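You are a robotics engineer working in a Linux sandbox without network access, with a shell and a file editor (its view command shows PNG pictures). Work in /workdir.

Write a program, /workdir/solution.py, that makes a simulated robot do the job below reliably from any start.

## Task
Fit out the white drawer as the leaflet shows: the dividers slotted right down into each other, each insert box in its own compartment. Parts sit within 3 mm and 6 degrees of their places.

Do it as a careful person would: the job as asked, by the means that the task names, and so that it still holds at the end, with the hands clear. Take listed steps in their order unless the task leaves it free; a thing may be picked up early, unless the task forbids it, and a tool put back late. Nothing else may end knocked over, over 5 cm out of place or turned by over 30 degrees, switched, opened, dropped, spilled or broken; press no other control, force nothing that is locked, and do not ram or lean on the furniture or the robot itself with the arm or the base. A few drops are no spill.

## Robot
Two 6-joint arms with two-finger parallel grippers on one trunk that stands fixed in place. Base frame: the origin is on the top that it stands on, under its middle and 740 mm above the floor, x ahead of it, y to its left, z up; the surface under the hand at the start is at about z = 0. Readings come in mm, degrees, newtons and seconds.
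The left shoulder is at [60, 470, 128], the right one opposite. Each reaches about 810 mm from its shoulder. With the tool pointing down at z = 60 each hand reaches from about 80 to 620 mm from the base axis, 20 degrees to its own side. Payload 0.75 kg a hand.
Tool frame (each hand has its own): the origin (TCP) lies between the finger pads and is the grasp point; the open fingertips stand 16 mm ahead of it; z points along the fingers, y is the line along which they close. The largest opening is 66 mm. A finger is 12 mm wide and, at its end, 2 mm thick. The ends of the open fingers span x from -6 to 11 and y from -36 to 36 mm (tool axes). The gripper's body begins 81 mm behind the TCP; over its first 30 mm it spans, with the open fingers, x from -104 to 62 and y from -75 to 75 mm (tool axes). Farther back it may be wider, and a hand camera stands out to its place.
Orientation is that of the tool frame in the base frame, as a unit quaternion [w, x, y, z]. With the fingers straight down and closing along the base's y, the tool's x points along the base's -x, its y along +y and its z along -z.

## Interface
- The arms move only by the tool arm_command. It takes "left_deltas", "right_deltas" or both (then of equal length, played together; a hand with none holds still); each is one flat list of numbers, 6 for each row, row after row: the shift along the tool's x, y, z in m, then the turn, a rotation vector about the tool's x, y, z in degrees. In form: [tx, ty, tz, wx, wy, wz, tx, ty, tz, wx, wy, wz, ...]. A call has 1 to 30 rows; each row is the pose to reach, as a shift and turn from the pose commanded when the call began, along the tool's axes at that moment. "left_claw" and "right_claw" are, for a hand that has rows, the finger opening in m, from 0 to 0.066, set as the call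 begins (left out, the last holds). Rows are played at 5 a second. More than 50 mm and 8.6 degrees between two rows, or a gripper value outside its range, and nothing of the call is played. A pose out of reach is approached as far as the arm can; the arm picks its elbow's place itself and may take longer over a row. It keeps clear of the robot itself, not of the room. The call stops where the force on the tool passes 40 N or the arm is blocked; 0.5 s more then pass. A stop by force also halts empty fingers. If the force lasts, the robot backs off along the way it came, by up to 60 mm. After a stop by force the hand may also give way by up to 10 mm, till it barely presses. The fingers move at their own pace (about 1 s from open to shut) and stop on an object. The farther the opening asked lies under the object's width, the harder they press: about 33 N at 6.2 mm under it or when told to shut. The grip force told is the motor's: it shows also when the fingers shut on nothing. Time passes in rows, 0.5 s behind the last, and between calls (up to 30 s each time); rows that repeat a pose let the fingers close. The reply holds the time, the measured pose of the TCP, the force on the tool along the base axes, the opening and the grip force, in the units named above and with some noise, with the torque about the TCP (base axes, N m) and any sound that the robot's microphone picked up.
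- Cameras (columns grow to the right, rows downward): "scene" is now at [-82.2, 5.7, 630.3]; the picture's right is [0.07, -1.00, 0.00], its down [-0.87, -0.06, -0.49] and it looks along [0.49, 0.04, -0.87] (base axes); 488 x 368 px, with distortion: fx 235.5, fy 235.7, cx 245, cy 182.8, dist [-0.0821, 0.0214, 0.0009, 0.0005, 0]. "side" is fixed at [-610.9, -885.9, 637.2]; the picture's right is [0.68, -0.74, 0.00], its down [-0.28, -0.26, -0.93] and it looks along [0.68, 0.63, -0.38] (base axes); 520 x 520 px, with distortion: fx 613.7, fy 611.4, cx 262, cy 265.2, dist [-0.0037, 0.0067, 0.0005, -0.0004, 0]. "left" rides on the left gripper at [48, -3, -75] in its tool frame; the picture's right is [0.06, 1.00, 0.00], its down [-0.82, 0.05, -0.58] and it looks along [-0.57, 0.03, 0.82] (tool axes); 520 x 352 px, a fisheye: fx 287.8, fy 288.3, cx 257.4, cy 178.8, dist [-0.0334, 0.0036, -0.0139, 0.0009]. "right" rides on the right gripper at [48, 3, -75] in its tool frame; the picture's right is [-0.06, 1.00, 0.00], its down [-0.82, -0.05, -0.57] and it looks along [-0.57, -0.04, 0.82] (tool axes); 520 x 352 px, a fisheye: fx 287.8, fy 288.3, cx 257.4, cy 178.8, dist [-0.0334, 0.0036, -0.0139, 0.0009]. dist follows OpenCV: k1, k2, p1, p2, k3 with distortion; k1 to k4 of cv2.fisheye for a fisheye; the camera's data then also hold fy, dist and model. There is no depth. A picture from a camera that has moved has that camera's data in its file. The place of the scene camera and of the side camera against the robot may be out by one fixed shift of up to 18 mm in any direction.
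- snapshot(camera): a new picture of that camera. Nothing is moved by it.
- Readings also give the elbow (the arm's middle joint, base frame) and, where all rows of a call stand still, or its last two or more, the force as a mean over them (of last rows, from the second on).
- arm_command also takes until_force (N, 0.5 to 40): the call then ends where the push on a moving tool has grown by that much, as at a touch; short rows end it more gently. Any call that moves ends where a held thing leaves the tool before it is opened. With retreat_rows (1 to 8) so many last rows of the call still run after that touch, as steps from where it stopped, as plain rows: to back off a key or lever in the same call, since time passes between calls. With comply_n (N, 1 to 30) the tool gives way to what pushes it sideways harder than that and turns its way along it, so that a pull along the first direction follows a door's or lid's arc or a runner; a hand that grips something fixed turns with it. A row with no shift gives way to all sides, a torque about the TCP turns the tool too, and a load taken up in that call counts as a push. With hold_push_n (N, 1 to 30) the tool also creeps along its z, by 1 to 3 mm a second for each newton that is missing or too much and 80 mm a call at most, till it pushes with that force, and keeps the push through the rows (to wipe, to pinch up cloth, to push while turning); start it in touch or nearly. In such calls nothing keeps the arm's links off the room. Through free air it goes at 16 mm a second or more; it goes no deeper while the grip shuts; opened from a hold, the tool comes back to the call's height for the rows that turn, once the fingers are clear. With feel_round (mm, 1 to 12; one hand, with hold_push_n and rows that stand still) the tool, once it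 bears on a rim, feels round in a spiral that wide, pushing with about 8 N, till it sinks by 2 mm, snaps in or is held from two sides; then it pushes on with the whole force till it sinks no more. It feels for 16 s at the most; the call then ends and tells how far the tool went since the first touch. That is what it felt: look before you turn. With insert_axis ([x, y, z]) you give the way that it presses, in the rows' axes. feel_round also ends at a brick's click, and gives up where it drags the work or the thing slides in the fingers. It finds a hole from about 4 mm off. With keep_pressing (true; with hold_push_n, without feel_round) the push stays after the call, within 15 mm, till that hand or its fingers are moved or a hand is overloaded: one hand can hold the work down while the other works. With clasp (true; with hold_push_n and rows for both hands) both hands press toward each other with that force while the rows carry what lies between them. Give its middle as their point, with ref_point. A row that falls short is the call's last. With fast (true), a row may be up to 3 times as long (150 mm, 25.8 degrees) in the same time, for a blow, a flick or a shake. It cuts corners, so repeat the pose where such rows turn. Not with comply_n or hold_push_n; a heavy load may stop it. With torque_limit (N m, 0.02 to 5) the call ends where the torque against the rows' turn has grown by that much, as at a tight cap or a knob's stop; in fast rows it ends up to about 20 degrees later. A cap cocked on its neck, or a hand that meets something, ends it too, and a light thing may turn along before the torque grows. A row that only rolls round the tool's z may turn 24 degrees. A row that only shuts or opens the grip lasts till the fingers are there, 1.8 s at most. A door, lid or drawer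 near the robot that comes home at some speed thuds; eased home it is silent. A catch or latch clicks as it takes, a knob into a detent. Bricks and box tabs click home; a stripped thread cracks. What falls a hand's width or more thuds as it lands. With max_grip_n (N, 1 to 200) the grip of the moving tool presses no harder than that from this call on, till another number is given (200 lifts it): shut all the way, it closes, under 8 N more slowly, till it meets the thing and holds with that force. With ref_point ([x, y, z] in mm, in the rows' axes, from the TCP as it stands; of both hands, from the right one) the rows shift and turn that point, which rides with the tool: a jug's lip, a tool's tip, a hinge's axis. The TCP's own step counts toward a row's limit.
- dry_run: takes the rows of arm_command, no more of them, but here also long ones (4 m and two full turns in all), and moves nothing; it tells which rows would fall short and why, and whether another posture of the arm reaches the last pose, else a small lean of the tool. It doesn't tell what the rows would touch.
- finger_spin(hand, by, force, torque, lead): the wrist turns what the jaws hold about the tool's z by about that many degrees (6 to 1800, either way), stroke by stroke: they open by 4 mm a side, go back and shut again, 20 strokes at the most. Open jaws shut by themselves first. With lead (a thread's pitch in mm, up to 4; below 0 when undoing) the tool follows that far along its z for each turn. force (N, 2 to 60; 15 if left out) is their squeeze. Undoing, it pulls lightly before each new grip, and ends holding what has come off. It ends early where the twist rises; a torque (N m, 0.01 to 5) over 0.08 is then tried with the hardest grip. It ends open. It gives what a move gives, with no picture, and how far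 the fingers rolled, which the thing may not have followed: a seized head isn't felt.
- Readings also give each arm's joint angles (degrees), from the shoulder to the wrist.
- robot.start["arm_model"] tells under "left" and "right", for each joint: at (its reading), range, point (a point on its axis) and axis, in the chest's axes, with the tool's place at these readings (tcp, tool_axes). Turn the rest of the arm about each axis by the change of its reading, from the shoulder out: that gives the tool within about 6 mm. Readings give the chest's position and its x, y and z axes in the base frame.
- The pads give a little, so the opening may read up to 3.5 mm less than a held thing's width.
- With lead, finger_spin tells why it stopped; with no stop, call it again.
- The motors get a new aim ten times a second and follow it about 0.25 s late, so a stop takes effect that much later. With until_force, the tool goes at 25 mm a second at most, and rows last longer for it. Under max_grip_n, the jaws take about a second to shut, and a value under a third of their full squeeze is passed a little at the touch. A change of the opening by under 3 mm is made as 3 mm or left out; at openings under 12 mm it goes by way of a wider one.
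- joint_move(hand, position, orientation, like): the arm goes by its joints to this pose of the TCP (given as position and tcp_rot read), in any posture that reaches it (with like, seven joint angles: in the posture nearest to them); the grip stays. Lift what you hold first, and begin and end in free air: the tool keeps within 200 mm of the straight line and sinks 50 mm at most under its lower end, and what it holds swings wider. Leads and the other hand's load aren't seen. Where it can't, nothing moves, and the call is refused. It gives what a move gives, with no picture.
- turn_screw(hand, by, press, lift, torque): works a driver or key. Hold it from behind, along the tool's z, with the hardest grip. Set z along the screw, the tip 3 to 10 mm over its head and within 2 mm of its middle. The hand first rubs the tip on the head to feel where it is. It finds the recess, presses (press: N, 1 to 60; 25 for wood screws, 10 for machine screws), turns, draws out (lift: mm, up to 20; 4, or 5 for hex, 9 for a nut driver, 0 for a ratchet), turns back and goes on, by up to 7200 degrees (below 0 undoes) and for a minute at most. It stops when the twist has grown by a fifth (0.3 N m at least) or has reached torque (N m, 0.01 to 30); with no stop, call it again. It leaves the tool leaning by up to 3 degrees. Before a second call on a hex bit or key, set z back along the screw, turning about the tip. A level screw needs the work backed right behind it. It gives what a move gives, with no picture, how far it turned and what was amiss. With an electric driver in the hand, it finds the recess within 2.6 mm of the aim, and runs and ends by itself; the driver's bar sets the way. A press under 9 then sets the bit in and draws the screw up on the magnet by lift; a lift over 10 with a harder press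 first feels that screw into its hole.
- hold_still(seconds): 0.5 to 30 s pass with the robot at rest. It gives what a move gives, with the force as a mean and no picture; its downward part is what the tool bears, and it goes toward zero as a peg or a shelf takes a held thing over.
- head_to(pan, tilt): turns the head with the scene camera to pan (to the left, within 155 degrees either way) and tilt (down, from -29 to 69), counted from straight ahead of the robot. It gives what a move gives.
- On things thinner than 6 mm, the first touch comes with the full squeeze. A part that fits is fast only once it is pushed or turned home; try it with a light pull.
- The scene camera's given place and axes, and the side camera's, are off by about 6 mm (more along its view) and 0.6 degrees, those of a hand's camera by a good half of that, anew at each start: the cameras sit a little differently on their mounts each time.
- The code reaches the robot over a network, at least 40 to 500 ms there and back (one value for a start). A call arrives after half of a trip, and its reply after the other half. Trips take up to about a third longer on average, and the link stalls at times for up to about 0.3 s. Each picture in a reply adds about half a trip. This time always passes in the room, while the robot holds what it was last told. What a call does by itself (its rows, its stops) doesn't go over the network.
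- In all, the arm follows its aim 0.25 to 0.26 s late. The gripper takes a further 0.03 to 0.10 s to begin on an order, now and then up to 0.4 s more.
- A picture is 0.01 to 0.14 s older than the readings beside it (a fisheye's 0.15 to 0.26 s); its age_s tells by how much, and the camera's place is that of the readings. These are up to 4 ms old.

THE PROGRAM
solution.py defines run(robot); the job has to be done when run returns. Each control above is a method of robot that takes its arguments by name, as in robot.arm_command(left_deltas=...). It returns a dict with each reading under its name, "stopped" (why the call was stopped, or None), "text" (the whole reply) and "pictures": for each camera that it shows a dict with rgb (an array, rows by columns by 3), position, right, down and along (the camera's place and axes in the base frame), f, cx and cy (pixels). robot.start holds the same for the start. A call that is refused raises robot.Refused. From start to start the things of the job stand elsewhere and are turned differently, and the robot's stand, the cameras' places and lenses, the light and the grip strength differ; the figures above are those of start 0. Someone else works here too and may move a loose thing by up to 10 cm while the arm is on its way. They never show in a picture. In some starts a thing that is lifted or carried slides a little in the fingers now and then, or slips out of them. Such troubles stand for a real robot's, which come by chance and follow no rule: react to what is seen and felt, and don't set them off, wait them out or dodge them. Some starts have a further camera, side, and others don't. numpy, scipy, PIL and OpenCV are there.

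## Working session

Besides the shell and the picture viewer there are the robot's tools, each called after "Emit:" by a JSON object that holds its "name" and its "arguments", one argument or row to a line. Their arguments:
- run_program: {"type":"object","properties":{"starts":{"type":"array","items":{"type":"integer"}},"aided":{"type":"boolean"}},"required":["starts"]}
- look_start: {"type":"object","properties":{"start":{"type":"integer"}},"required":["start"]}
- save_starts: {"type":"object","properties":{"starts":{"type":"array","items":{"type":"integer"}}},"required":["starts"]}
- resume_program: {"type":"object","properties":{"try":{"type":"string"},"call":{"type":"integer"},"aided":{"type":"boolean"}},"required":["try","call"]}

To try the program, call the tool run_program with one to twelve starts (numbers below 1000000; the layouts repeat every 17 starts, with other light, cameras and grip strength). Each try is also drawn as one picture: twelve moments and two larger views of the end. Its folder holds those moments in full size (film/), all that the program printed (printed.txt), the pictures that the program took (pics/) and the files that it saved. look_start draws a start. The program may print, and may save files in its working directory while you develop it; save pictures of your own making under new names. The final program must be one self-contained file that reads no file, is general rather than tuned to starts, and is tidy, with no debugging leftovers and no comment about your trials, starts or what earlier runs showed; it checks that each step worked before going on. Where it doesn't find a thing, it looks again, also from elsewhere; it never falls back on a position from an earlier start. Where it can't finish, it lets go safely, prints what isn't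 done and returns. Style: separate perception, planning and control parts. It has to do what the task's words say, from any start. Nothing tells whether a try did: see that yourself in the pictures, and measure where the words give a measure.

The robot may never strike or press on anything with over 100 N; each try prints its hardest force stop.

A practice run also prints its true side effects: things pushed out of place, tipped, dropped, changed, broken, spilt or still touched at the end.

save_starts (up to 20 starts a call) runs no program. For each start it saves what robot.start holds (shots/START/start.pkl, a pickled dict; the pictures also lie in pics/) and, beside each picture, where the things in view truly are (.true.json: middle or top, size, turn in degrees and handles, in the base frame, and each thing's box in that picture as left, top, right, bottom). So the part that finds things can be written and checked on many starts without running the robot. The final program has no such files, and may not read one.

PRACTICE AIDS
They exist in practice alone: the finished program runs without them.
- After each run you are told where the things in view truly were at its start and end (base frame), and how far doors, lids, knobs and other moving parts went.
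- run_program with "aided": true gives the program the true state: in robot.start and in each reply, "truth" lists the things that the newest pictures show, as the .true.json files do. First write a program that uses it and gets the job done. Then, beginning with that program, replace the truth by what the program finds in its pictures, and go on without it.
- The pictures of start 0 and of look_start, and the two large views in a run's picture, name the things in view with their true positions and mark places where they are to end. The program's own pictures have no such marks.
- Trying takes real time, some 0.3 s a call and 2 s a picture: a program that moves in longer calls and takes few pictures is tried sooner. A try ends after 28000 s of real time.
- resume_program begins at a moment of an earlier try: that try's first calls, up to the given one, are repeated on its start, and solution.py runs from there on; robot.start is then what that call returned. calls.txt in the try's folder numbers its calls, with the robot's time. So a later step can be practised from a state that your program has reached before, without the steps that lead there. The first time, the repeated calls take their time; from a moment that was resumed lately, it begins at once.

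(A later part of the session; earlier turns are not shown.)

```bash
cd /workdir && cat src/c_shapes.py src/d_fit.py
```

```text
# ======================================================================
# Perception: what the things look like
# ======================================================================

TABLE, WHITE, PLY, FACE, OAK, GROOVE, RED, BLUE, PAPER = range(9)
# Warmth (red against blue), redness (red against green) and log brightness of each surface.
LOOKS = np.array([(-0.08, -0.035, -0.4), (0.0, 0.0, 0.0), (0.115, 0.04, 0.15), (0.24, 0.085, -0.25),
                  (0.29, 0.11, -0.2), (0.14, 0.05, -0.7), (0.45, 0.4, -0.8), (-0.38, -0.22, -0.9), (0.02, 0.0, 0.3)])

PITCH = 54.0            # from one compartment to the next
HALF_LENGTH, HALF_WIDTH = 105.0, 78.0       # inside of the drawer
FLOOR, RIM, FRONT_TOP, WALL, GROOVE_DEPTH = 8.0, 58.0, 62.0, 15.0, 5.0
HOLDER_FLOOR, HOLDER_TOP = 6.0, 22.0
BOARD, BOARD_HEIGHT, SLOT = 6.0, 45.0, 7.0
BOX, BOX_HEIGHT, BOX_WALL = 46.0, 60.0, 3.0
LONG_AT = (-PITCH / 2, PITCH / 2)
SHORT_AT = (-PITCH, 0.0, PITCH)


class Shape:
    """A union of blocks (x0, x1, y0, y1, z0, z1), each with a surface for its x, y and z faces."""

    def __init__(self, blocks):
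        bounds = np.array([block[:6] for block in blocks], float).reshape(-1, 3, 2)
        self.low, self.high = bounds[..., 0], bounds[..., 1]
        self.surfaces = np.array([np.broadcast_to(block[6], 3) for block in blocks])
        self.extent = np.array([self.low.min(0), self.high.max(0)])
        self.corners = np.array(list(itertools.product(*self.extent.T)))
        self.edges = np.array(list(self._creases(bounds)))

    def _creases(self, bounds):
        cuts = [np.unique(bounds[:, axis]) for axis in range(3)]
        middles = np.stack(np.meshgrid(*[(c[1:] + c[:-1]) / 2 for c in cuts], indexing="ij"), -1)[..., None, :]
        solid = np.pad(((middles > self.low) & (middles < self.high)).all(-1).any(-1), 1).astype(int)
        for axis in range(3):
            u, v = (axis + 1) % 3, (axis + 2) % 3
            s = solid.transpose(u, v, axis)
            quarters = np.array([s[1:, 1:], s[:-1, 1:], s[1:, :-1], s[:-1, :-1]])
            kind = np.tensordot([1, 2, 4, 8], quarters, 1) * (quarters.sum(0) % 2)
            for i, j in np.argwhere(kind.any(-1)):
                changes = np.flatnonzero(np.diff(kind[i, j]))
                for first, last in zip(changes, changes[1:]):
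                    if kind[i, j, last]:
                        ends = np.empty((2, 3))
                        ends[:, u], ends[:, v], ends[:, axis] = cuts[u][i], cuts[v][j], cuts[axis][[first, last]]
                        yield ends

    def cast(self, origin, rays):
        """Distance to, surface of and face axis of the first hit of each ray."""
        slopes = 1 / np.where(np.abs(rays) < 1e-9, 1e-9, rays)
        distance, surface, face = np.full(len(rays), np.inf), np.zeros(len(rays), int), np.zeros(len(rays), int)
        a, b = (self.extent - origin)[:, None] * slopes
        near = np.flatnonzero(np.maximum(np.minimum(a, b).max(1), 0) <= np.maximum(a, b).min(1))
        slopes = slopes[near].T.astype(np.float32)[:, None]
        a, b = (np.array([self.low, self.high]) - origin).astype(np.float32).transpose(0, 2, 1)[..., None] * slopes
        entries = np.minimum(a, b)
        entry = entries.max(0)
        entry[(entry > np.maximum(a, b).min(0)) | (entry < 0)] = np.inf
        block, ray = entry.argmin(0), np.arange(len(near))
        distance[near], face[near] = entry[block, ray], entries[:, block, ray].argmax(0)
        surface[near] = self.surfaces[block, face[near]]
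        return distance, surface, face


def between_slots(half, slots, width=SLOT):
    """The stretches of -half..half that remain between slots."""
    cuts = [-half] + [at + side * width / 2 for at in slots for side in (-1, 1)] + [half]
    return list(zip(cuts[::2], cuts[1::2]))


def drawer_shape():
    """Origin under the middle of the inside; the front with its handle faces -y."""
    a, b, wall = HALF_LENGTH, HALF_WIDTH, (WHITE, WHITE, PLY)
    blocks = [(-a - WALL, a + WALL, -b, b, 0, FLOOR, WHITE), (-a - WALL, a + WALL, b, b + WALL, 0, RIM, wall),
              (-126, 126, -b - WALL, -b, 0, FRONT_TOP, (PLY, WHITE, PLY)), (-40, 40, -b - 31, -b - WALL, 33, 43, OAK)]
    for side in (-1, 1):
        inner, groove, core, outer = side * (a + np.array([0, GROOVE_DEPTH, 10, WALL]))
        blocks.append((*sorted((groove, core)), -b, b, 0, RIM, (GROOVE, GROOVE, PLY)))
        blocks.append((*sorted((core, outer)), -b, b, 0, RIM, wall))
        blocks += [(*sorted((inner, groove)), *span, 0, RIM, (WHITE, GROOVE, PLY)) for span in between_slots(b, LONG_AT)]
    return Shape(blocks)


def divider_shape(length, slots, slots_up):
    """Origin in the middle of the lower edge, x along the board."""
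    lower, upper = (0, BOARD_HEIGHT / 2), (BOARD_HEIGHT / 2, BOARD_HEIGHT)
    whole, cut = (lower, upper) if slots_up else (upper, lower)
    thick, wood = (-BOARD / 2, BOARD / 2), (PLY, FACE, PLY)
    return Shape([(-length / 2, length / 2, *thick, *whole, wood)]
                 + [(*span, *thick, *cut, wood) for span in between_slots(length / 2, slots)])


def holder_shape(length, width, slots):
    """Origin under the middle, x along the slots."""
    along = (-length / 2, length / 2)
    return Shape([(*along, -width / 2, width / 2, 0, HOLDER_FLOOR, OAK)]
                 + [(*along, *span, HOLDER_FLOOR, HOLDER_TOP, OAK) for span in between_slots(width / 2, slots, 8)])


def box_shape(colour):
    """Origin under the middle."""
    out, inner = BOX / 2, BOX / 2 - BOX_WALL
    blocks = [(-out, out, -out, out, 0, BOX_WALL, colour)]
    for span in ((-out, -inner), (inner, out)):
        blocks += [(*span, -out, out, 0, BOX_HEIGHT, colour), (-out, out, *span, 0, BOX_HEIGHT, colour)]
    return Shape(blocks)


HOLDER_SLOTS = {"long": (-30.0, 30.0), "short": (-50.0, 0.0, 50.0)}
SHEET_WIDTH, SHEET_HEIGHT, SHEET_LEAN = 420.0, 297.0, 30.0
SHAPES = {"drawer": drawer_shape(),
          "long": divider_shape(218, SHORT_AT, True), "short": divider_shape(154, LONG_AT, False),
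          "long holder": holder_shape(120, 100, HOLDER_SLOTS["long"]),
          "short holder": holder_shape(100, 140, HOLDER_SLOTS["short"]),
          "red": box_shape(RED), "blue": box_shape(BLUE),
          "leaflet": Shape([(-SHEET_WIDTH / 2, SHEET_WIDTH / 2, 0, 1, 0, SHEET_HEIGHT, PAPER)])}
DIVIDERS, BOXES = ("long", "short"), ("red", "blue")


class Frame:
    """A pose, in the world or riding on a parent frame; with a kind it is one of the things."""

    def __init__(self, local, parent=None, kind=None):
        self.local, self.parent, self.kind = local, parent, kind

    @property
    def shape(self):
        return SHAPES[self.kind]

    @property
    def world(self):
        return self.parent.world @ self.local if self.parent else self.local

    def rides_on(self, frame):
        return self is frame or bool(self.parent and self.parent.rides_on(frame))

    def attach(self, parent):
        self.local = inverse(parent.world) @ self.world if parent else self.world
        self.parent = parent

    def basis(self):
        """The nudge that each of the frame's six unknowns causes."""
        return np.eye(6)

    def correct(self, step):
        self.local = nudge(self.local, step)


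class Hand(Frame):
    """Where a tool truly is: the motors' angles plus their errors, which are its unknowns."""

    def __init__(self, chain):
        super().__init__(pose())
        self.chain, self.motors, self.error, self.opening = chain, np.zeros(6), np.zeros(6), 0.0

    @property
    def joints(self):
        return self.motors + self.error

    def basis(self):
        return self.chain.jacobian(self.joints)

    def correct(self, step):
        self.error = self.error + step
        self.local = self.chain.forward(self.joints)


# ======================================================================
# Perception: fitting the things' edges to pictures
# ======================================================================

def looks_of(rgb):
    """Warmth, redness and log brightness, as in LOOKS."""
    r, g, b = np.moveaxis(np.maximum(rgb, 0), -1, 0)
    return np.stack([(r - b) / (r + b + 12), (r - g) / (r + g + 12), np.log((r + g + b) / 3 + 12)], -1)


class View:
    """A picture, the frame of its camera and a mask of what the robot hides in it."""

    def __init__(self, picture, camera, hidden=None):
        self.picture, self.camera = picture, camera
        self.hidden = np.zeros(picture.rgb.shape[:2], np.uint8) if hidden is None else hidden

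    def project(self, points):
        return self.picture.project(apply(inverse(self.camera.world), points))

    def shows(self, pixels):
        return self.picture.covers(pixels) & (sample(self.hidden, pixels, cv2.INTER_NEAREST) == 0)

    def trace(self, things, pixels):
        """Distance, surface and face number (-1: none of the things) seen at pixels."""
        C = self.camera.world
        rays = self.picture.rays(pixels).reshape(-1, 3) @ C[:3, :3].T
        distance, surface, face = np.full(len(rays), np.inf), np.full(len(rays), TABLE), np.full(len(rays), -1)
        for number, thing in enumerate(things):
            T = inverse(thing.world)
            d, s, f = thing.shape.cast(apply(T, C[:3, 3]), rays @ T[:3, :3].T)
            first = d < distance
            distance[first], surface[first], face[first] = d[first], s[first], 3 * number + f[first]
        return [a.reshape(pixels.shape[:-1]) for a in (distance, surface, face)]

    def across(self, points, tangents):
        """Pixels of edge points, the edges' normals there, and the pixels along the normal for each mm."""
        pixels = self.project(points)
        slope = np.stack([self.project(points + 0.1 * axis) - pixels for axis in (X, Y, Z)], -1) / 0.1
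        along = unit(np.einsum("nij,nj->ni", slope, tangents))
        normals = np.c_[along[:, 1], -along[:, 0]]
        return pixels, normals, np.einsum("ni,nij->nj", normals, slope)

    def slopes(self, frame, points, gain, owners):
        """How far the owners' points move in the picture (by gain) with each unknown of a frame."""
        T = frame.world
        rides = {owner: owner.rides_on(frame) - self.camera.rides_on(frame) for owner in set(owners)}
        gain = gain @ T[:3, :3] * np.array([rides[owner] for owner in owners])[:, None]
        return np.hstack([gain, np.cross(apply(inverse(T), points), gain)]) @ frame.basis()

    def match_colours(self, things, tracked, reach, scale):
        """Slides the drawn colours of the tracked things over the picture: best likeness and its shift."""
        size = self.picture.size // scale
        pixels = (np.stack(np.meshgrid(*map(np.arange, size)), -1) + 0.5) * scale - 0.5
        corners = self.project(np.vstack([apply(thing.world, thing.shape.corners) for thing in tracked])) / scale
        margin = 4 + 0.1 * np.ptp(corners, axis=0)
        (left, top), (right, bottom) = np.clip([corners.min(0) - margin, corners.max(0) + margin], 0, size).astype(int)
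        if min(right - left, bottom - top) < 3:
            return 0.0, np.zeros(2)
        _, surface, face = self.trace(things, pixels[top:bottom, left:right])
        mine = np.isin(face // 3, [things.index(thing) for thing in tracked]).astype(np.uint8)
        region = cv2.dilate(mine, np.ones((7, 7), np.uint8)).astype(np.float32)
        seen = looks_of(cv2.resize(self.picture.rgb, tuple(size), interpolation=cv2.INTER_AREA))
        pad = reach // scale
        window = np.s_[top:bottom + 2 * pad, left:right + 2 * pad]
        shown = np.pad(self.shows(pixels).astype(np.float32), pad)[window]

        def total(a, b):
            return cv2.matchTemplate(np.float32(shown * a), np.float32(region * b), cv2.TM_CCORR)

        count = total(1, 1) + 1
        both = seen_only = drawn_only = 0
        for channel, weight in enumerate((1.0, 1.0, 0.2)):
            a = np.pad(seen[..., channel] - np.median(seen[..., channel]), pad)[window] * weight
            b = LOOKS[surface, channel] * weight
            sum_a, sum_b = total(a, 1), total(1, b)
            both = both + total(a, b) - sum_a * sum_b / count
            seen_only = seen_only + total(a * a, 1) - sum_a ** 2 / count
            drawn_only = drawn_only + total(1, b * b) - sum_b ** 2 / count
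        score = both / (np.sqrt(np.maximum(seen_only * drawn_only, 0)) * 0.8 + 0.2 * drawn_only + 0.05)
        score *= (count / count.max()) ** 0.15
        return score.max(), (np.array(np.unravel_index(score.argmax(), score.shape))[::-1] - pad) * scale


class Probes:
    """Short scan lines across the edges that a view should show, and the edges found along them."""

    STEP = 0.5        # px between the readings of a scan line

    def __init__(self, view, points, tangents, owners, sides, trust, reach):
        self.view, self.points, self.owners, self.trust = view, points, owners, trust
        self.pixels, self.normals, self.gain = view.across(points, tangents)
        self.contrast = np.linalg.norm((sides[1] - sides[0]) * (1, 1, 0.2), axis=1) > 0.1
        self._scan(sides, reach)

    def _scan(self, sides, reach):
        s = np.arange(-reach - 2, reach + 2.01, self.STEP)
        line = self.pixels[:, None] + self.normals[:, None] * s[:, None]
        aside = self.normals[:, None, ::-1] * (1, -1)
        rgb = np.mean([sample(self.view.picture.rgb, line + k * aside, cv2.INTER_CUBIC) for k in (-1.2, 0, 1.2)], 0)
        slope = ndimage.gaussian_filter1d(rgb, 1.2, 1, order=1) / self.STEP
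        strength = np.linalg.norm(slope @ np.array([(0.25, 0.25, 0.25), (1, 0, -1), (0.5, -0.5, 0)]).T, axis=-1)
        before, here, after = strength[:, 3:-5], strength[:, 4:-4], strength[:, 5:-3]
        peak = (here > before) & (here >= after)
        self.grid = s[4:-4]
        self.found = self.grid + peak * self.STEP * 0.5 * (after - before) / np.maximum(2 * here - before - after, 1e-6)
        looks = looks_of(rgb)
        change, expected = looks[:, 7:-1] - looks[:, 1:-7], (sides[1] - sides[0])[:, None]
        leeway = (0.05, 0.04, 0.6) + 0.45 * np.abs(expected)
        likeness = np.exp(-0.5 * (((change - expected) / leeway) ** 2).sum(-1))
        clarity = here / (rgb[:, 4:-4].mean(-1) + 40)
        shown = self.view.shows(line)
        self.quality = peak * likeness * clarity ** 2 / (clarity ** 2 + 0.05 ** 2) * shown[:, 4:-4]
        self.rgb = rgb


def probe_things(view, things, tracked, reach):
    """Probes on the visible edges of the tracked things, or None; the other things only hide them."""
    ends = np.concatenate([apply(thing.world, thing.shape.edges) for thing in tracked])
    owners = np.concatenate([[thing] * len(thing.shape.edges) for thing in tracked])
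    pixels, spacing = view.project(ends), 5.0 if view.picture.fisheye else 3.0
    counts = np.minimum(np.linalg.norm(pixels[:, 1] - pixels[:, 0], axis=1) / spacing + 0.3, 80).astype(int)
    edge = np.repeat(np.arange(len(ends)), counts)
    share = (np.arange(len(edge)) - (np.cumsum(counts) - counts)[edge] + 0.5) / counts[edge]
    run = ends[edge, 1] - ends[edge, 0]
    points, tangents = ends[edge, 0] + run * share[:, None], unit(run)
    pixels, normals, _ = view.across(points, tangents)
    keep = np.flatnonzero(view.shows(pixels))
    if len(keep):
        distance = np.linalg.norm(points[keep] - view.camera.world[:3, 3], axis=1)
        keep = keep[view.trace(things, pixels[keep])[0] > distance - 0.5]
    if not len(keep):
        return None
    _, surface, face = view.trace(things, pixels[keep] + normals[keep] * np.array([-2.2, -0.3, 0.3, 2.2])[:, None, None])
    looks = LOOKS[surface]
    inner, outer = looks[2] - looks[1], looks[3] - looks[0]
    clean = (surface[0] == surface[1]) & (surface[2] == surface[3]) & (face[0] == face[1]) & (face[2] == face[3])
    stark = (inner[:, 0] * outer[:, 0] > 0.01) & (np.abs(outer[:, 0] - inner[:, 0]) < 1.2 * np.abs(inner[:, 0]))
    trust = np.where(stark, np.where(clean, 1.0, 0.4), 0.25 * (clean & (face[1] % 3 != face[2] % 3)))
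    trust /= 1 + np.bincount(edge[keep], trust > 0)[edge[keep]] / 12
    used = trust > 0
    if not used.any():
        return None
    keep = keep[used]
    probes = Probes(view, points[keep], tangents[keep], owners[edge[keep]], looks[[0, 3]][:, used], trust[used], reach)
    probes.surface = surface[:, used]; probes.tangents = tangents[keep]; probes.clean = clean[used]
    return probes


class Belief:
    """The joint uncertainty of all frames: of the things, the hands and the scene camera."""

    def __init__(self):
        self.frames, self.covariance = [], np.zeros((0, 0))

    def span(self, frames):
        return np.concatenate([6 * self.frames.index(frame) + np.arange(6) for frame in frames])

    def doubt(self, *frames):
        return self.covariance[np.ix_(self.span(frames), self.span(frames))]

    def loosen(self, frame, deviations, about=pose()):
        """Adds uncertainty, given in the axes of a pose `about` within the frame."""
        R, lever = about[:3, :3], np.cross(about[:3, 3], about[:3, :3].T).T
        moves = np.block([[R, lever], [np.zeros((3, 3)), R]]) * deviations
        self.covariance[np.ix_(self.span([frame]), self.span([frame]))] += moves @ moves.T

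    def reset(self, frame, deviations, about=pose()):
        if frame not in self.frames:
            self.frames.append(frame)
            self.covariance = np.pad(self.covariance, (0, 6))
        self.covariance[self.span([frame])] = self.covariance[:, self.span([frame])] = 0
        self.loosen(frame, deviations, about)

    def save(self):
        return self.covariance.copy(), [(frame, dict(vars(frame))) for frame in self.frames]

    def restore(self, saved):
        self.covariance, self.frames = saved[0].copy(), [frame for frame, _ in saved[1]]
        for frame, state in saved[1]:
            vars(frame).update(state)

    def fit(self, views, things, tracked, reaches, slide=0):
        """Fits the tracked things in the views and passes what that tells on to all other frames.

        With `slide` (px), the things' colours are first slid onto those in each picture.
        """
        riders = list(tracked) + [view.camera for view in views]
        involved = [frame for frame in self.frames if any(rider.rides_on(frame) for rider in riders)]
        fit = Fit(involved, self.doubt(*involved))
        for view in views if slide else ():
            fit.slide(view, tracked[0], view.match_colours(things, tracked, slide, 4 if slide > 20 else 2)[1])
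        fit.run(lambda reach: [probe_things(view, things, tracked, reach) for view in views], reaches)
        gain = np.linalg.solve(fit.prior, self.covariance[self.span(involved)]).T
        for frame, step in zip(self.frames, (gain @ fit.moved).reshape(-1, 6)):
            if frame not in involved:
                frame.correct(step)
        self.covariance = self.covariance - gain @ (fit.prior - fit.covariance) @ gain.T
        self.covariance = (self.covariance + self.covariance.T) / 2
        return fit


class Fit:
    """Corrects frames, within their prior covariance, so that predicted edges meet pictured ones."""

    NOISE = 0.35      # px
    CLUTTER = 0.06    # an edge of less quality than this counts as not found

    def __init__(self, frames, prior):
        self.frames, self.prior, self.covariance = frames, prior, prior
        self.moved, self.score, self.probes = np.zeros(len(prior)), 0.0, []
        self.owners = self.matched = self.trust = np.zeros(0)

    def slide(self, view, thing, shift):
        """The likeliest correction that shifts a thing so in a picture."""
        middle = np.tile(apply(thing.world, thing.shape.extent.mean(0)), (2, 1))
        gain = np.stack([view.project(middle[0] + axis) - view.project(middle[0]) for axis in (X, Y, Z)], -1)
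        J = np.hstack([view.slopes(frame, middle, gain, [thing, thing]) for frame in self.frames])
        self._correct(self.prior @ J.T @ np.linalg.solve(J @ self.prior @ J.T + 2 * np.eye(2), shift))

    def run(self, probe, reaches):
        """`probe(reach)` gives the Probes for the frames as they stand."""
        for reach in reaches:
            self.probes = [p for p in probe(reach) if p]
            if self.probes:
                self._improve(reach)
        return self

    def support(self, *things):
        """The share of the things' clear edges that was found; 0 if hardly any is in view."""
        trust = self.trust * np.array([not things or owner in things for owner in self.owners], bool)
        return float(trust @ self.matched) / (trust.sum() + 0.5)

    def _correct(self, step):
        self.moved = self.moved + step
        for frame, part in zip(self.frames, step.reshape(-1, 6)):
            frame.correct(part)

    def _improve(self, reach):
        J = np.block([[p.view.slopes(frame, p.points, p.gain, p.owners) for frame in self.frames] for p in self.probes])
        quality, found, trust, contrast, self.owners = (np.concatenate([getattr(p, name) for p in self.probes])
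                                                        for name in ("quality", "found", "trust", "contrast", "owners"))
        stiffness = np.linalg.inv(self.prior)
        best = np.argsort(-quality, 1)[:, :max(3, int(reach * 0.6))]
        quality, found = np.take_along_axis(quality, best, 1), np.take_along_axis(found, best, 1)

        def settle(step, widths):
            for width in widths:
                pull = quality * np.exp(-0.5 * np.minimum(((found - (J @ step)[:, None]) / width) ** 2, 60))
                match, pull = pull.max(1), pull ** 2
                aim = (pull * found).sum(1) / np.maximum(pull.sum(1), 1e-30)
                weight = trust * match / (match + 2 * self.CLUTTER) / max(self.NOISE, width / 2) ** 2
                information = J.T * weight @ J + stiffness
                step = np.linalg.solve(information, J.T @ (weight * aim) - stiffness @ self.moved)
            total = step + self.moved
            return trust @ np.log1p(match / self.CLUTTER) - 0.5 * total @ stiffness @ total, step, information, match

        results = [settle(np.zeros(len(self.prior)), np.geomspace(reach / 2, 0.7, 10))]
        if reach > 5:
            results += [settle(step, np.geomspace(2.5, 0.7, 7)) for step in self._guesses(J, quality, found, trust, reach)]
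        self.score, step, information, match = max(results, key=lambda result: result[0])
        self.covariance = np.linalg.inv(information)
        self.matched, self.trust = match > self.CLUTTER, trust * contrast
        self._correct(step)

    def _guesses(self, J, quality, found, trust, reach):
        """The most promising of many steps drawn from the frames' uncertainty."""
        draws = np.random.default_rng(0).standard_normal((100 * reach, len(J.T))) @ np.linalg.cholesky(self.prior).T
        shifts = draws @ J.T
        scale = min(1.0, 0.55 * reach / max(shifts.std(), 1e-6))
        grid = np.arange(-reach - 6, reach + 7)
        table = (quality[..., None] * np.exp(-0.5 * ((found[..., None] - grid) / 2.0) ** 2)).max(1)
        cells = np.clip(np.rint(shifts * scale - grid[0]).astype(int), 0, len(grid) - 1)
        scores = np.log1p(table / (3 * self.CLUTTER))[np.arange(len(J)), cells] @ trust
        return draws[np.argsort(-scores)[:reach]] * scale
```

```bash
cd /workdir && cat src/e_hand.py dev/common.py dev/explib.py dev/mont.py solution.py
```

```text
# ======================================================================
# Perception: the robot in its own pictures
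# ======================================================================

# Outline of the finger on the +y side, in the tool frame with the gripper shut.
FINGER_EDGES = np.array([((-24.8, 6.5, -50), (-1.1, 0.1, 16.5)), ((-1.1, 0.1, 16.5), (8.8, 0.1, 16.5)),
                         ((8.8, 1.9, 16.5), (16.9, 18.2, -23)), ((25.1, 10, -43.1), (25.1, 24.6, -43.1))])
KNUCKLE, KNUCKLE_RADIUS = np.array([17.1, 26.6, -49.3]), 10.1
MIRROR = np.array([1, -1, 1])


def knuckle_points(degrees):
    angles = np.radians(degrees)
    return KNUCKLE + KNUCKLE_RADIUS * np.c_[np.cos(angles), 0 * angles, np.sin(angles)]


def finger_outline(opening):
    """Points and tangents of the outline of both fingers as the hand's camera sees it."""
    arc = knuckle_points(np.linspace(25, -55, 9))
    points, tangents = [(arc[1:] + arc[:-1]) / 2], [unit(arc[1:] - arc[:-1])]
    for (a, b), count in zip(FINGER_EDGES, (24, 5, 20, 8)):
        points.append(a + (b - a) * (np.arange(count)[:, None] + 1) / (count + 1))
        tangents.append(np.tile(unit(b - a), (count, 1)))
    points, tangents = np.vstack(points) + Y * opening / 2, np.vstack(tangents)
    return np.r_[points, points * MIRROR], np.r_[tangents, -tangents * MIRROR]


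def fit_mount(mount, shots):
    """Finds how the camera sits on the hand from (picture, opening) pairs that show its fingers."""
    hand = Frame(pose())
    camera = Frame(mount, hand)

    def probe(reach):
        for picture, opening in shots:
            points, tangents = finger_outline(opening)
            sides = np.zeros((2, len(points), 3))
            sides[1] = (-0.07, -0.04, 1.0)
            yield Probes(View(picture, camera), points, tangents, np.array([hand] * len(points)), sides,
                         np.full(len(points), 0.5), reach)

    fit = Fit([camera], np.diag(spread(4.0, 0.35) ** 2)).run(probe, (30, 16, 8, 3, 2))
    return camera.local, fit.support()


def fill_outline(mask, view, points, value=1):
    """Fills a closed outline whose sides are straight in the world."""
    run = np.roll(points, -1, 0) - points
    dense = (points[:, None] + run[:, None] * np.linspace(0, 1, 8, endpoint=False)[:, None]).reshape(-1, 3)
    cv2.fillPoly(mask, [np.rint(view.project(dense)).astype(np.int32)], value)


def finger_mask(view, tool, opening):
    """What its own fingers hide from a hand's camera."""
    outline = np.vstack([(-35, 9.3, -79), FINGER_EDGES[0], FINGER_EDGES[1, 1], FINGER_EDGES[2, 0], (18.3, 21.1, -30),
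                         knuckle_points(np.linspace(50, -60, 7)), (21, 27, -60), (20, 27, -85)])
    knuckle = knuckle_points(np.linspace(60, -60, 7))
    mask = np.zeros(view.hidden.shape, np.uint8)
    for part in (outline, np.r_[knuckle[1:], knuckle[:0:-1] - Y * 19]):
        for side in (1, MIRROR):
            fill_outline(mask, view, apply(tool, (part + Y * opening / 2) * side))
    return cv2.dilate(mask, np.ones((7, 7), np.uint8))


def beads(a, b, radius, count):
    """A row of spheres (x, y, z, radius) from a to b."""
    return np.c_[np.linspace(a, b, count), np.full(count, radius)]


FINGER_BALLS = np.vstack([beads((0, 1, 15.5), (-23, 7, -50), 1, 9), beads((8, 1, 15.5), (17, 6, -33), 1, 7),
                          beads((8, 1, 15.5), (18, 21, -30), 1, 7), beads((0, 1, 15.5), (-21, 26, -45), 1, 9),
                          beads((17, 12, -49), (17, 22, -49), 11, 2), beads((-15, 17, -66), (8, 17, -66), 16, 2)])
GRIPPER_BALLS = [np.vstack([beads((x, -60, -97), (x, 60, -97), 18, 7) for x in (-14, 14)]),
                 np.vstack([beads((-40, y, -101), (-86, y, -101), 21, 3) for y in (-12, 12)]),
                 beads((52, 0, -81), (34, 0, -98), 16, 2), beads((0, 0, -130), (0, 0, -200), 42, 3)]


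def gripper_balls(opening):
    """Spheres round the fingers and the gripper, in convex groups, in the tool frame."""
    finger = FINGER_BALLS + (0, opening / 2, 0, 0)
    return [finger, finger * (1, -1, 1, 1)] + GRIPPER_BALLS


def arm_balls(chain, joints, opening):
    """The same in the world, with the forearm, the upper arm and the arm's foot."""
    T, (shoulder, _, elbow, wrist, _, _), _ = chain.frames(joints)
    return ([np.c_[apply(T, group[:, :3]), group[:, 3]] for group in gripper_balls(opening)]
            + [beads(elbow, wrist, 42, 7), beads(shoulder, elbow, 45, 7)])


def ball_mask(view, groups):
    """What groups of spheres hide from a camera."""
    mask = np.zeros(view.hidden.shape, np.uint8)
    C = view.camera.world
    ring = np.c_[np.cos(np.arange(8) * np.pi / 4), np.sin(np.arange(8) * np.pi / 4)]
    for group in groups:
        sight = group[:, :3] - C[:3, 3]
        ahead = unit(sight) @ C[:3, 2] > 0.2
        if ahead.any():
            radii = 2 + 1.1 * view.picture.focal[0] * group[ahead, 3] / np.linalg.norm(sight[ahead], axis=1)
            rim = view.project(group[ahead, :3])[:, None] + radii[:, None, None] * ring
            cv2.fillConvexPoly(mask, cv2.convexHull(np.rint(rim).astype(np.int32).reshape(-1, 2)), 1)
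    return mask
import sys,pickle,glob,json,time
for f in sorted(glob.glob('/workdir/src/*.py')): exec(compile(open(f).read(),f,'exec'))
sys.path.insert(0,'/workdir/dev')
from mont import mont
np.set_printoptions(suppress=True,precision=2,linewidth=200)
def reading(r,h):
    q=r[h+'_tcp_rot']
    return pose(np.array(r[h+'_position'],float), Rotation.from_quat([q[1],q[2],q[3],q[0]]).as_matrix())
def start(s): return pickle.load(open(f'/workdir/shots/{s}/start.pkl','rb'))
def truth(s):
    seen={}
    for f in glob.glob(f'/workdir/shots/{s}/pics/*.true.json'):
        for t in json.load(open(f))['things']: seen[(t['name'],tuple(t['centre']))]=t
    return list(seen.values())
def true_things(tr):
    out=[]
    for t in tr:
        n=t['name'];x,y,z=t['centre'];T=on_table(x,y,t['yaw'])
        if 'drawer' in n: out.append(Frame(T@pose((0,11,0)),kind='drawer'))
        elif 'divider' in n: out.append(Frame(T@pose((0,0,6)),kind=n.split()[0]))
        elif 'box' in n: out.append(Frame(T,kind=n.split()[0]))
        elif 'holder' in n: out.append(Frame(T,kind='short holder' if 'wide' in n else 'long holder'))
    for t in out:
        if t.kind in HOLDER_SLOTS:
            H=[o for o in out if o.kind==t.kind+' holder'][0]
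            t.attach(H); t.local=pose((0,min(HOLDER_SLOTS[t.kind],key=lambda y:abs(y-t.local[1,3])),6))
    return out
def draw(view,things,fit=None,sc=1.2,crop=None):
    im=np.clip(view.picture.rgb[...,::-1],0,255).astype(np.uint8)
    im=cv2.resize(im,None,fx=sc,fy=sc,interpolation=cv2.INTER_CUBIC)
    cs,_=cv2.findContours(view.hidden,cv2.RETR_LIST,cv2.CHAIN_APPROX_SIMPLE)
    cv2.drawContours(im,[((c+.5)*sc).astype(np.int32) for c in cs],-1,(255,128,0),1)
    def dot(u,c): cv2.circle(im,tuple((((u+.5)*sc-.5)*16).astype(int)),14,c,-1,cv2.LINE_AA,4)
    if fit is None:
        p=probe_things(view,things,things,3)
        if p:
            for u in p.pixels: dot(u,(255,0,255))
    else:
        o=0
        for p in fit.probes:
            if p.view is view:
                for u,m,c in zip(p.pixels,fit.matched[o:],p.contrast): dot(u,((0,200,0) if m else (0,0,255)) if c else ((200,200,0) if m else (200,0,200)))
            o+=len(p.pixels)
    return im
D6=np.array([1,1,1,57.3,57.3,57.3])
import numpy as np, pickle, time
from scipy.spatial.transform import Rotation as Rot

def pose(p, R):
    T=np.eye(4); T[:3,:3]=R; T[:3,3]=p; return T
def inv(T):
    return pose(-T[:3,:3].T@T[:3,3], T[:3,:3].T)
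def down(yaw=0., pitch=0.):
    # yaw: direction in which the hand camera looks; pitch>0 turns the view further down/back
    return Rot.from_euler('z',yaw,degrees=True).as_matrix()@Rot.from_euler('y',pitch,degrees=True).as_matrix()@np.diag([-1.,1,-1])
def reading(r,h):
    q=r[h+'_tcp_rot']
    return pose(np.array(r[h+'_position'],float), Rot.from_quat([q[1],q[2],q[3],q[0]]).as_matrix())
class Ex:
    def __init__(s,robot):
        s.robot=robot; s.last=robot.start; s.log=[]
        s.cmd={h:reading(robot.start,h) for h in('left','right')}
    def rows(s,h,T,n):
        D=inv(s.cmd[h])@T
        rv=Rot.from_matrix(D[:3,:3]).as_rotvec(degrees=True)
        return [list(np.r_[D[:3,3]/1000,rv]*(i+1)/n) for i in range(n)]
    def go(s,step=30,hold=0,**kw):
        tg={h:kw.pop(h) for h in ('left','right') if h in kw}
        n=1
        for h,T in tg.items():
            D=inv(s.cmd[h])@T
            n=max(n,int(np.ceil(np.linalg.norm(D[:3,3])/step)),int(np.ceil(np.degrees(Rot.from_matrix(D[:3,:3]).magnitude())/8)))
        a={}
        for h,T in tg.items():
            rows=s.rows(h,T,n); rows+=rows[-1:]*hold
            a[h+'_deltas']=[float(x) for r in rows for x in r]
        t0=time.time()
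        r=s.robot.arm_command(**a,**kw)
        s.last=r
        for h,T in tg.items():
            s.cmd[h]=T
            M=reading(r,h)
            print('go',h,np.round(T[:3,3],1),'err',np.round(M[:3,3]-T[:3,3],1),np.round(Rot.from_matrix(M[:3,:3]@T[:3,:3].T).as_rotvec(degrees=True),2),'F',r[h+'_ft_force'],'w',r[h+'_width'],r[h+'_grasp_force'],'q',r[h+'_joint angles'],'t',r['time_s'],r['stopped'],list(r.get('pictures',{})),round(time.time()-t0,1))
        s.log.append(('go',dict(s.cmd),{k:v for k,v in r.items() if k!='pictures'}))
        return r
    def snap(s,c):
        t0=time.time()
        r=s.robot.snapshot(camera=c)
        s.log.append(('snap',c,r))
        print('snap',c,len(s.log)-1,round(time.time()-t0,1),r.get('time_s'))
        return r
    def save(s):
        pickle.dump(s.log,open('log.pkl','wb'))
import sys,cv2,numpy as np
def mont(ims,cols=3,scale=1.0,out='view/m.png',labels=None):
    ims=[cv2.resize(i,None,fx=scale,fy=scale,interpolation=cv2.INTER_CUBIC if scale>1 else cv2.INTER_AREA) for i in ims]
    H=max(i.shape[0] for i in ims);W=max(i.shape[1] for i in ims)
    rows=(len(ims)+cols-1)//cols
    M=np.zeros((rows*H,cols*W,3),np.uint8)
    for k,i in enumerate(ims):
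        i=i.copy()
        if labels: cv2.putText(i,str(labels[k]),(4,16),0,0.5,(0,0,0),3);cv2.putText(i,str(labels[k]),(4,16),0,0.5,(0,255,255),1)
        M[k//cols*H:k//cols*H+i.shape[0],k%cols*W:k%cols*W+i.shape[1]]=i
    cv2.imwrite(out,M)
if __name__=='__main__':
    cols=int(sys.argv[1]);sc=float(sys.argv[2]);fs=sys.argv[3:]
    mont([cv2.imread(f) for f in fs],cols,sc,labels=[f.split('/')[-1][:-4] for f in fs])
import numpy as np, pickle, time
from scipy.spatial.transform import Rotation as Rot

def pose(p, R):
    T=np.eye(4); T[:3,:3]=R; T[:3,3]=p; return T
def inv(T):
    return pose(-T[:3,:3].T@T[:3,3], T[:3,:3].T)
def down(yaw=0., pitch=0.):
    # yaw: direction in which the hand camera looks; pitch>0 turns the view further down/back
    return Rot.from_euler('z',yaw,degrees=True).as_matrix()@Rot.from_euler('y',pitch,degrees=True).as_matrix()@np.diag([-1.,1,-1])
def reading(r,h):
    q=r[h+'_tcp_rot']
    return pose(np.array(r[h+'_position'],float), Rot.from_quat([q[1],q[2],q[3],q[0]]).as_matrix())
class Ex:
    def __init__(s,robot):
        s.robot=robot; s.last=robot.start; s.log=[]
        s.cmd={h:reading(robot.start,h) for h in('left','right')}
    def rows(s,h,T,n):
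        D=inv(s.cmd[h])@T
        rv=Rot.from_matrix(D[:3,:3]).as_rotvec(degrees=True)
        return [list(np.r_[D[:3,3]/1000,rv]*(i+1)/n) for i in range(n)]
    def go(s,step=30,hold=0,**kw):
        tg={h:kw.pop(h) for h in ('left','right') if h in kw}
        n=1
        for h,T in tg.items():
            D=inv(s.cmd[h])@T
            n=max(n,int(np.ceil(np.linalg.norm(D[:3,3])/step)),int(np.ceil(np.degrees(Rot.from_matrix(D[:3,:3]).magnitude())/8)))
        a={}
        for h,T in tg.items():
            rows=s.rows(h,T,n); rows+=rows[-1:]*hold
            a[h+'_deltas']=[float(x) for r in rows for x in r]
        t0=time.time()
        r=s.robot.arm_command(**a,**kw)
        s.last=r
        for h,T in tg.items():
            s.cmd[h]=T
            M=reading(r,h)
            print('go',h,np.round(T[:3,3],1),'err',np.round(M[:3,3]-T[:3,3],1),np.round(Rot.from_matrix(M[:3,:3]@T[:3,:3].T).as_rotvec(degrees=True),2),'F',r[h+'_ft_force'],'w',r[h+'_width'],r[h+'_grasp_force'],'q',r[h+'_joint angles'],'t',r['time_s'],r['stopped'],list(r.get('pictures',{})),round(time.time()-t0,1))
        s.log.append(('go',dict(s.cmd),{k:v for k,v in r.items() if k!='pictures'}))
        return r
    def snap(s,c):
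        t0=time.time()
        r=s.robot.snapshot(camera=c)
        s.log.append(('snap',c,r))
        print('snap',c,len(s.log)-1,round(time.time()-t0,1),r.get('time_s'))
        return r
    def save(s):
        pickle.dump(s.log,open('log.pkl','wb'))
def run(robot):
    e=Ex(robot)
    e.go(left=pose([250,400,260],down(-20)),right=pose([250,-400,260],down(20)),step=40)
    e.snap('scene')
    e.save()
```

```bash
cd /workdir && ls runs/005_start17 runs/005_start17/pics && python dev/mont.py 3 1.1 runs/005_start*/pics/001_scene.png 2>&1 | tail -1; ls runs/005_start20/pics
```

```text
runs/005_start17:
calls.txt
film
film.png
log.pkl
pics
printed.txt
solution.py

runs/005_start17/pics:
000_left.json
000_left.png
000_right.json
000_right.png
000_scene.json
000_scene.png
000_side.json
000_side.png
002_scene.json
002_scene.png

000_left.json
000_left.png
000_right.json
000_right.png
000_scene.json
000_scene.png
000_side.json
000_side.png
002_scene.json
002_scene.png
```

View /workdir/view/m.png

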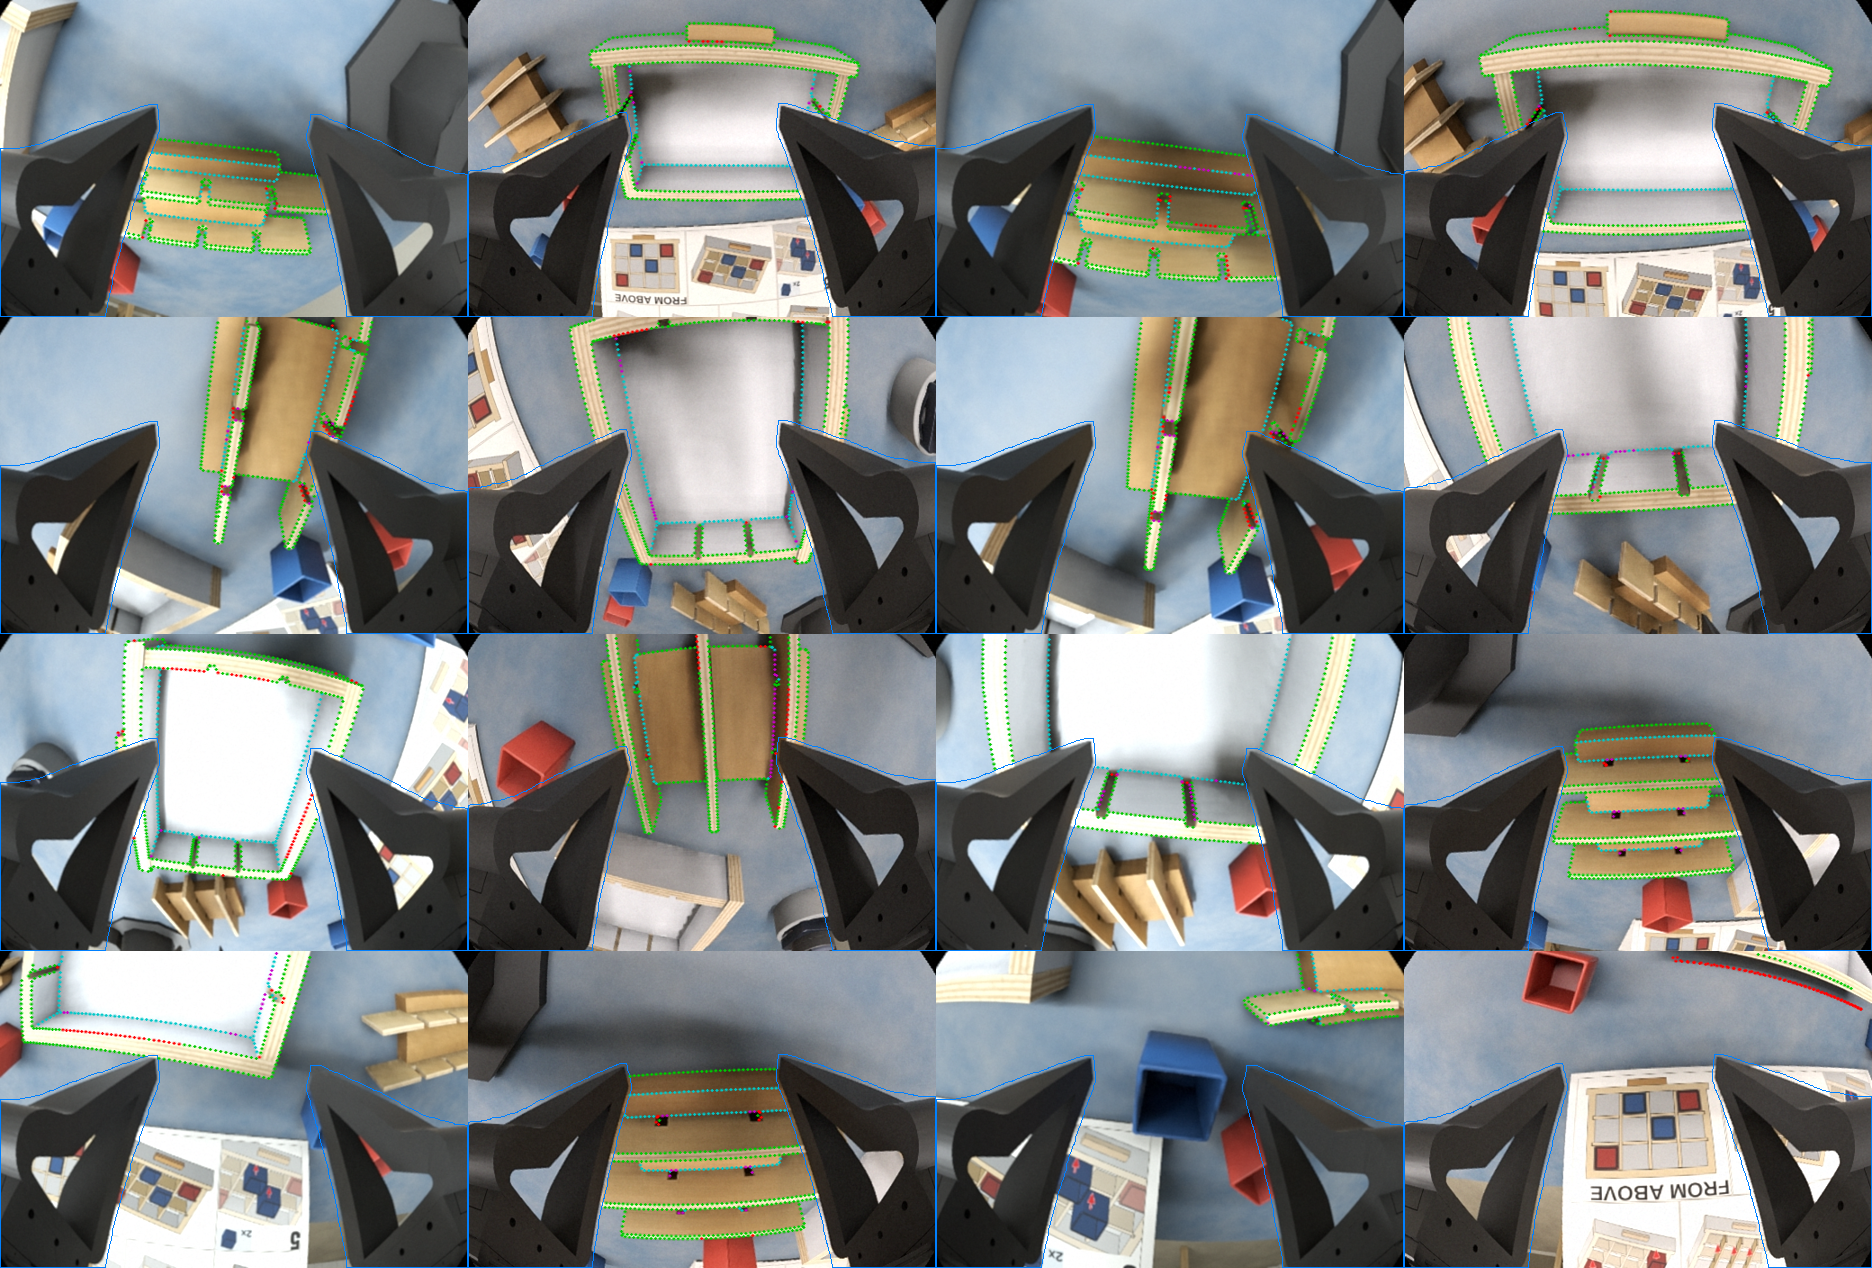

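```bash
cd /workdir && python dev/mont.py 3 1.3 runs/005_start*/pics/002_scene.png 2>&1 | tail -1
```

```text
(no output)
```

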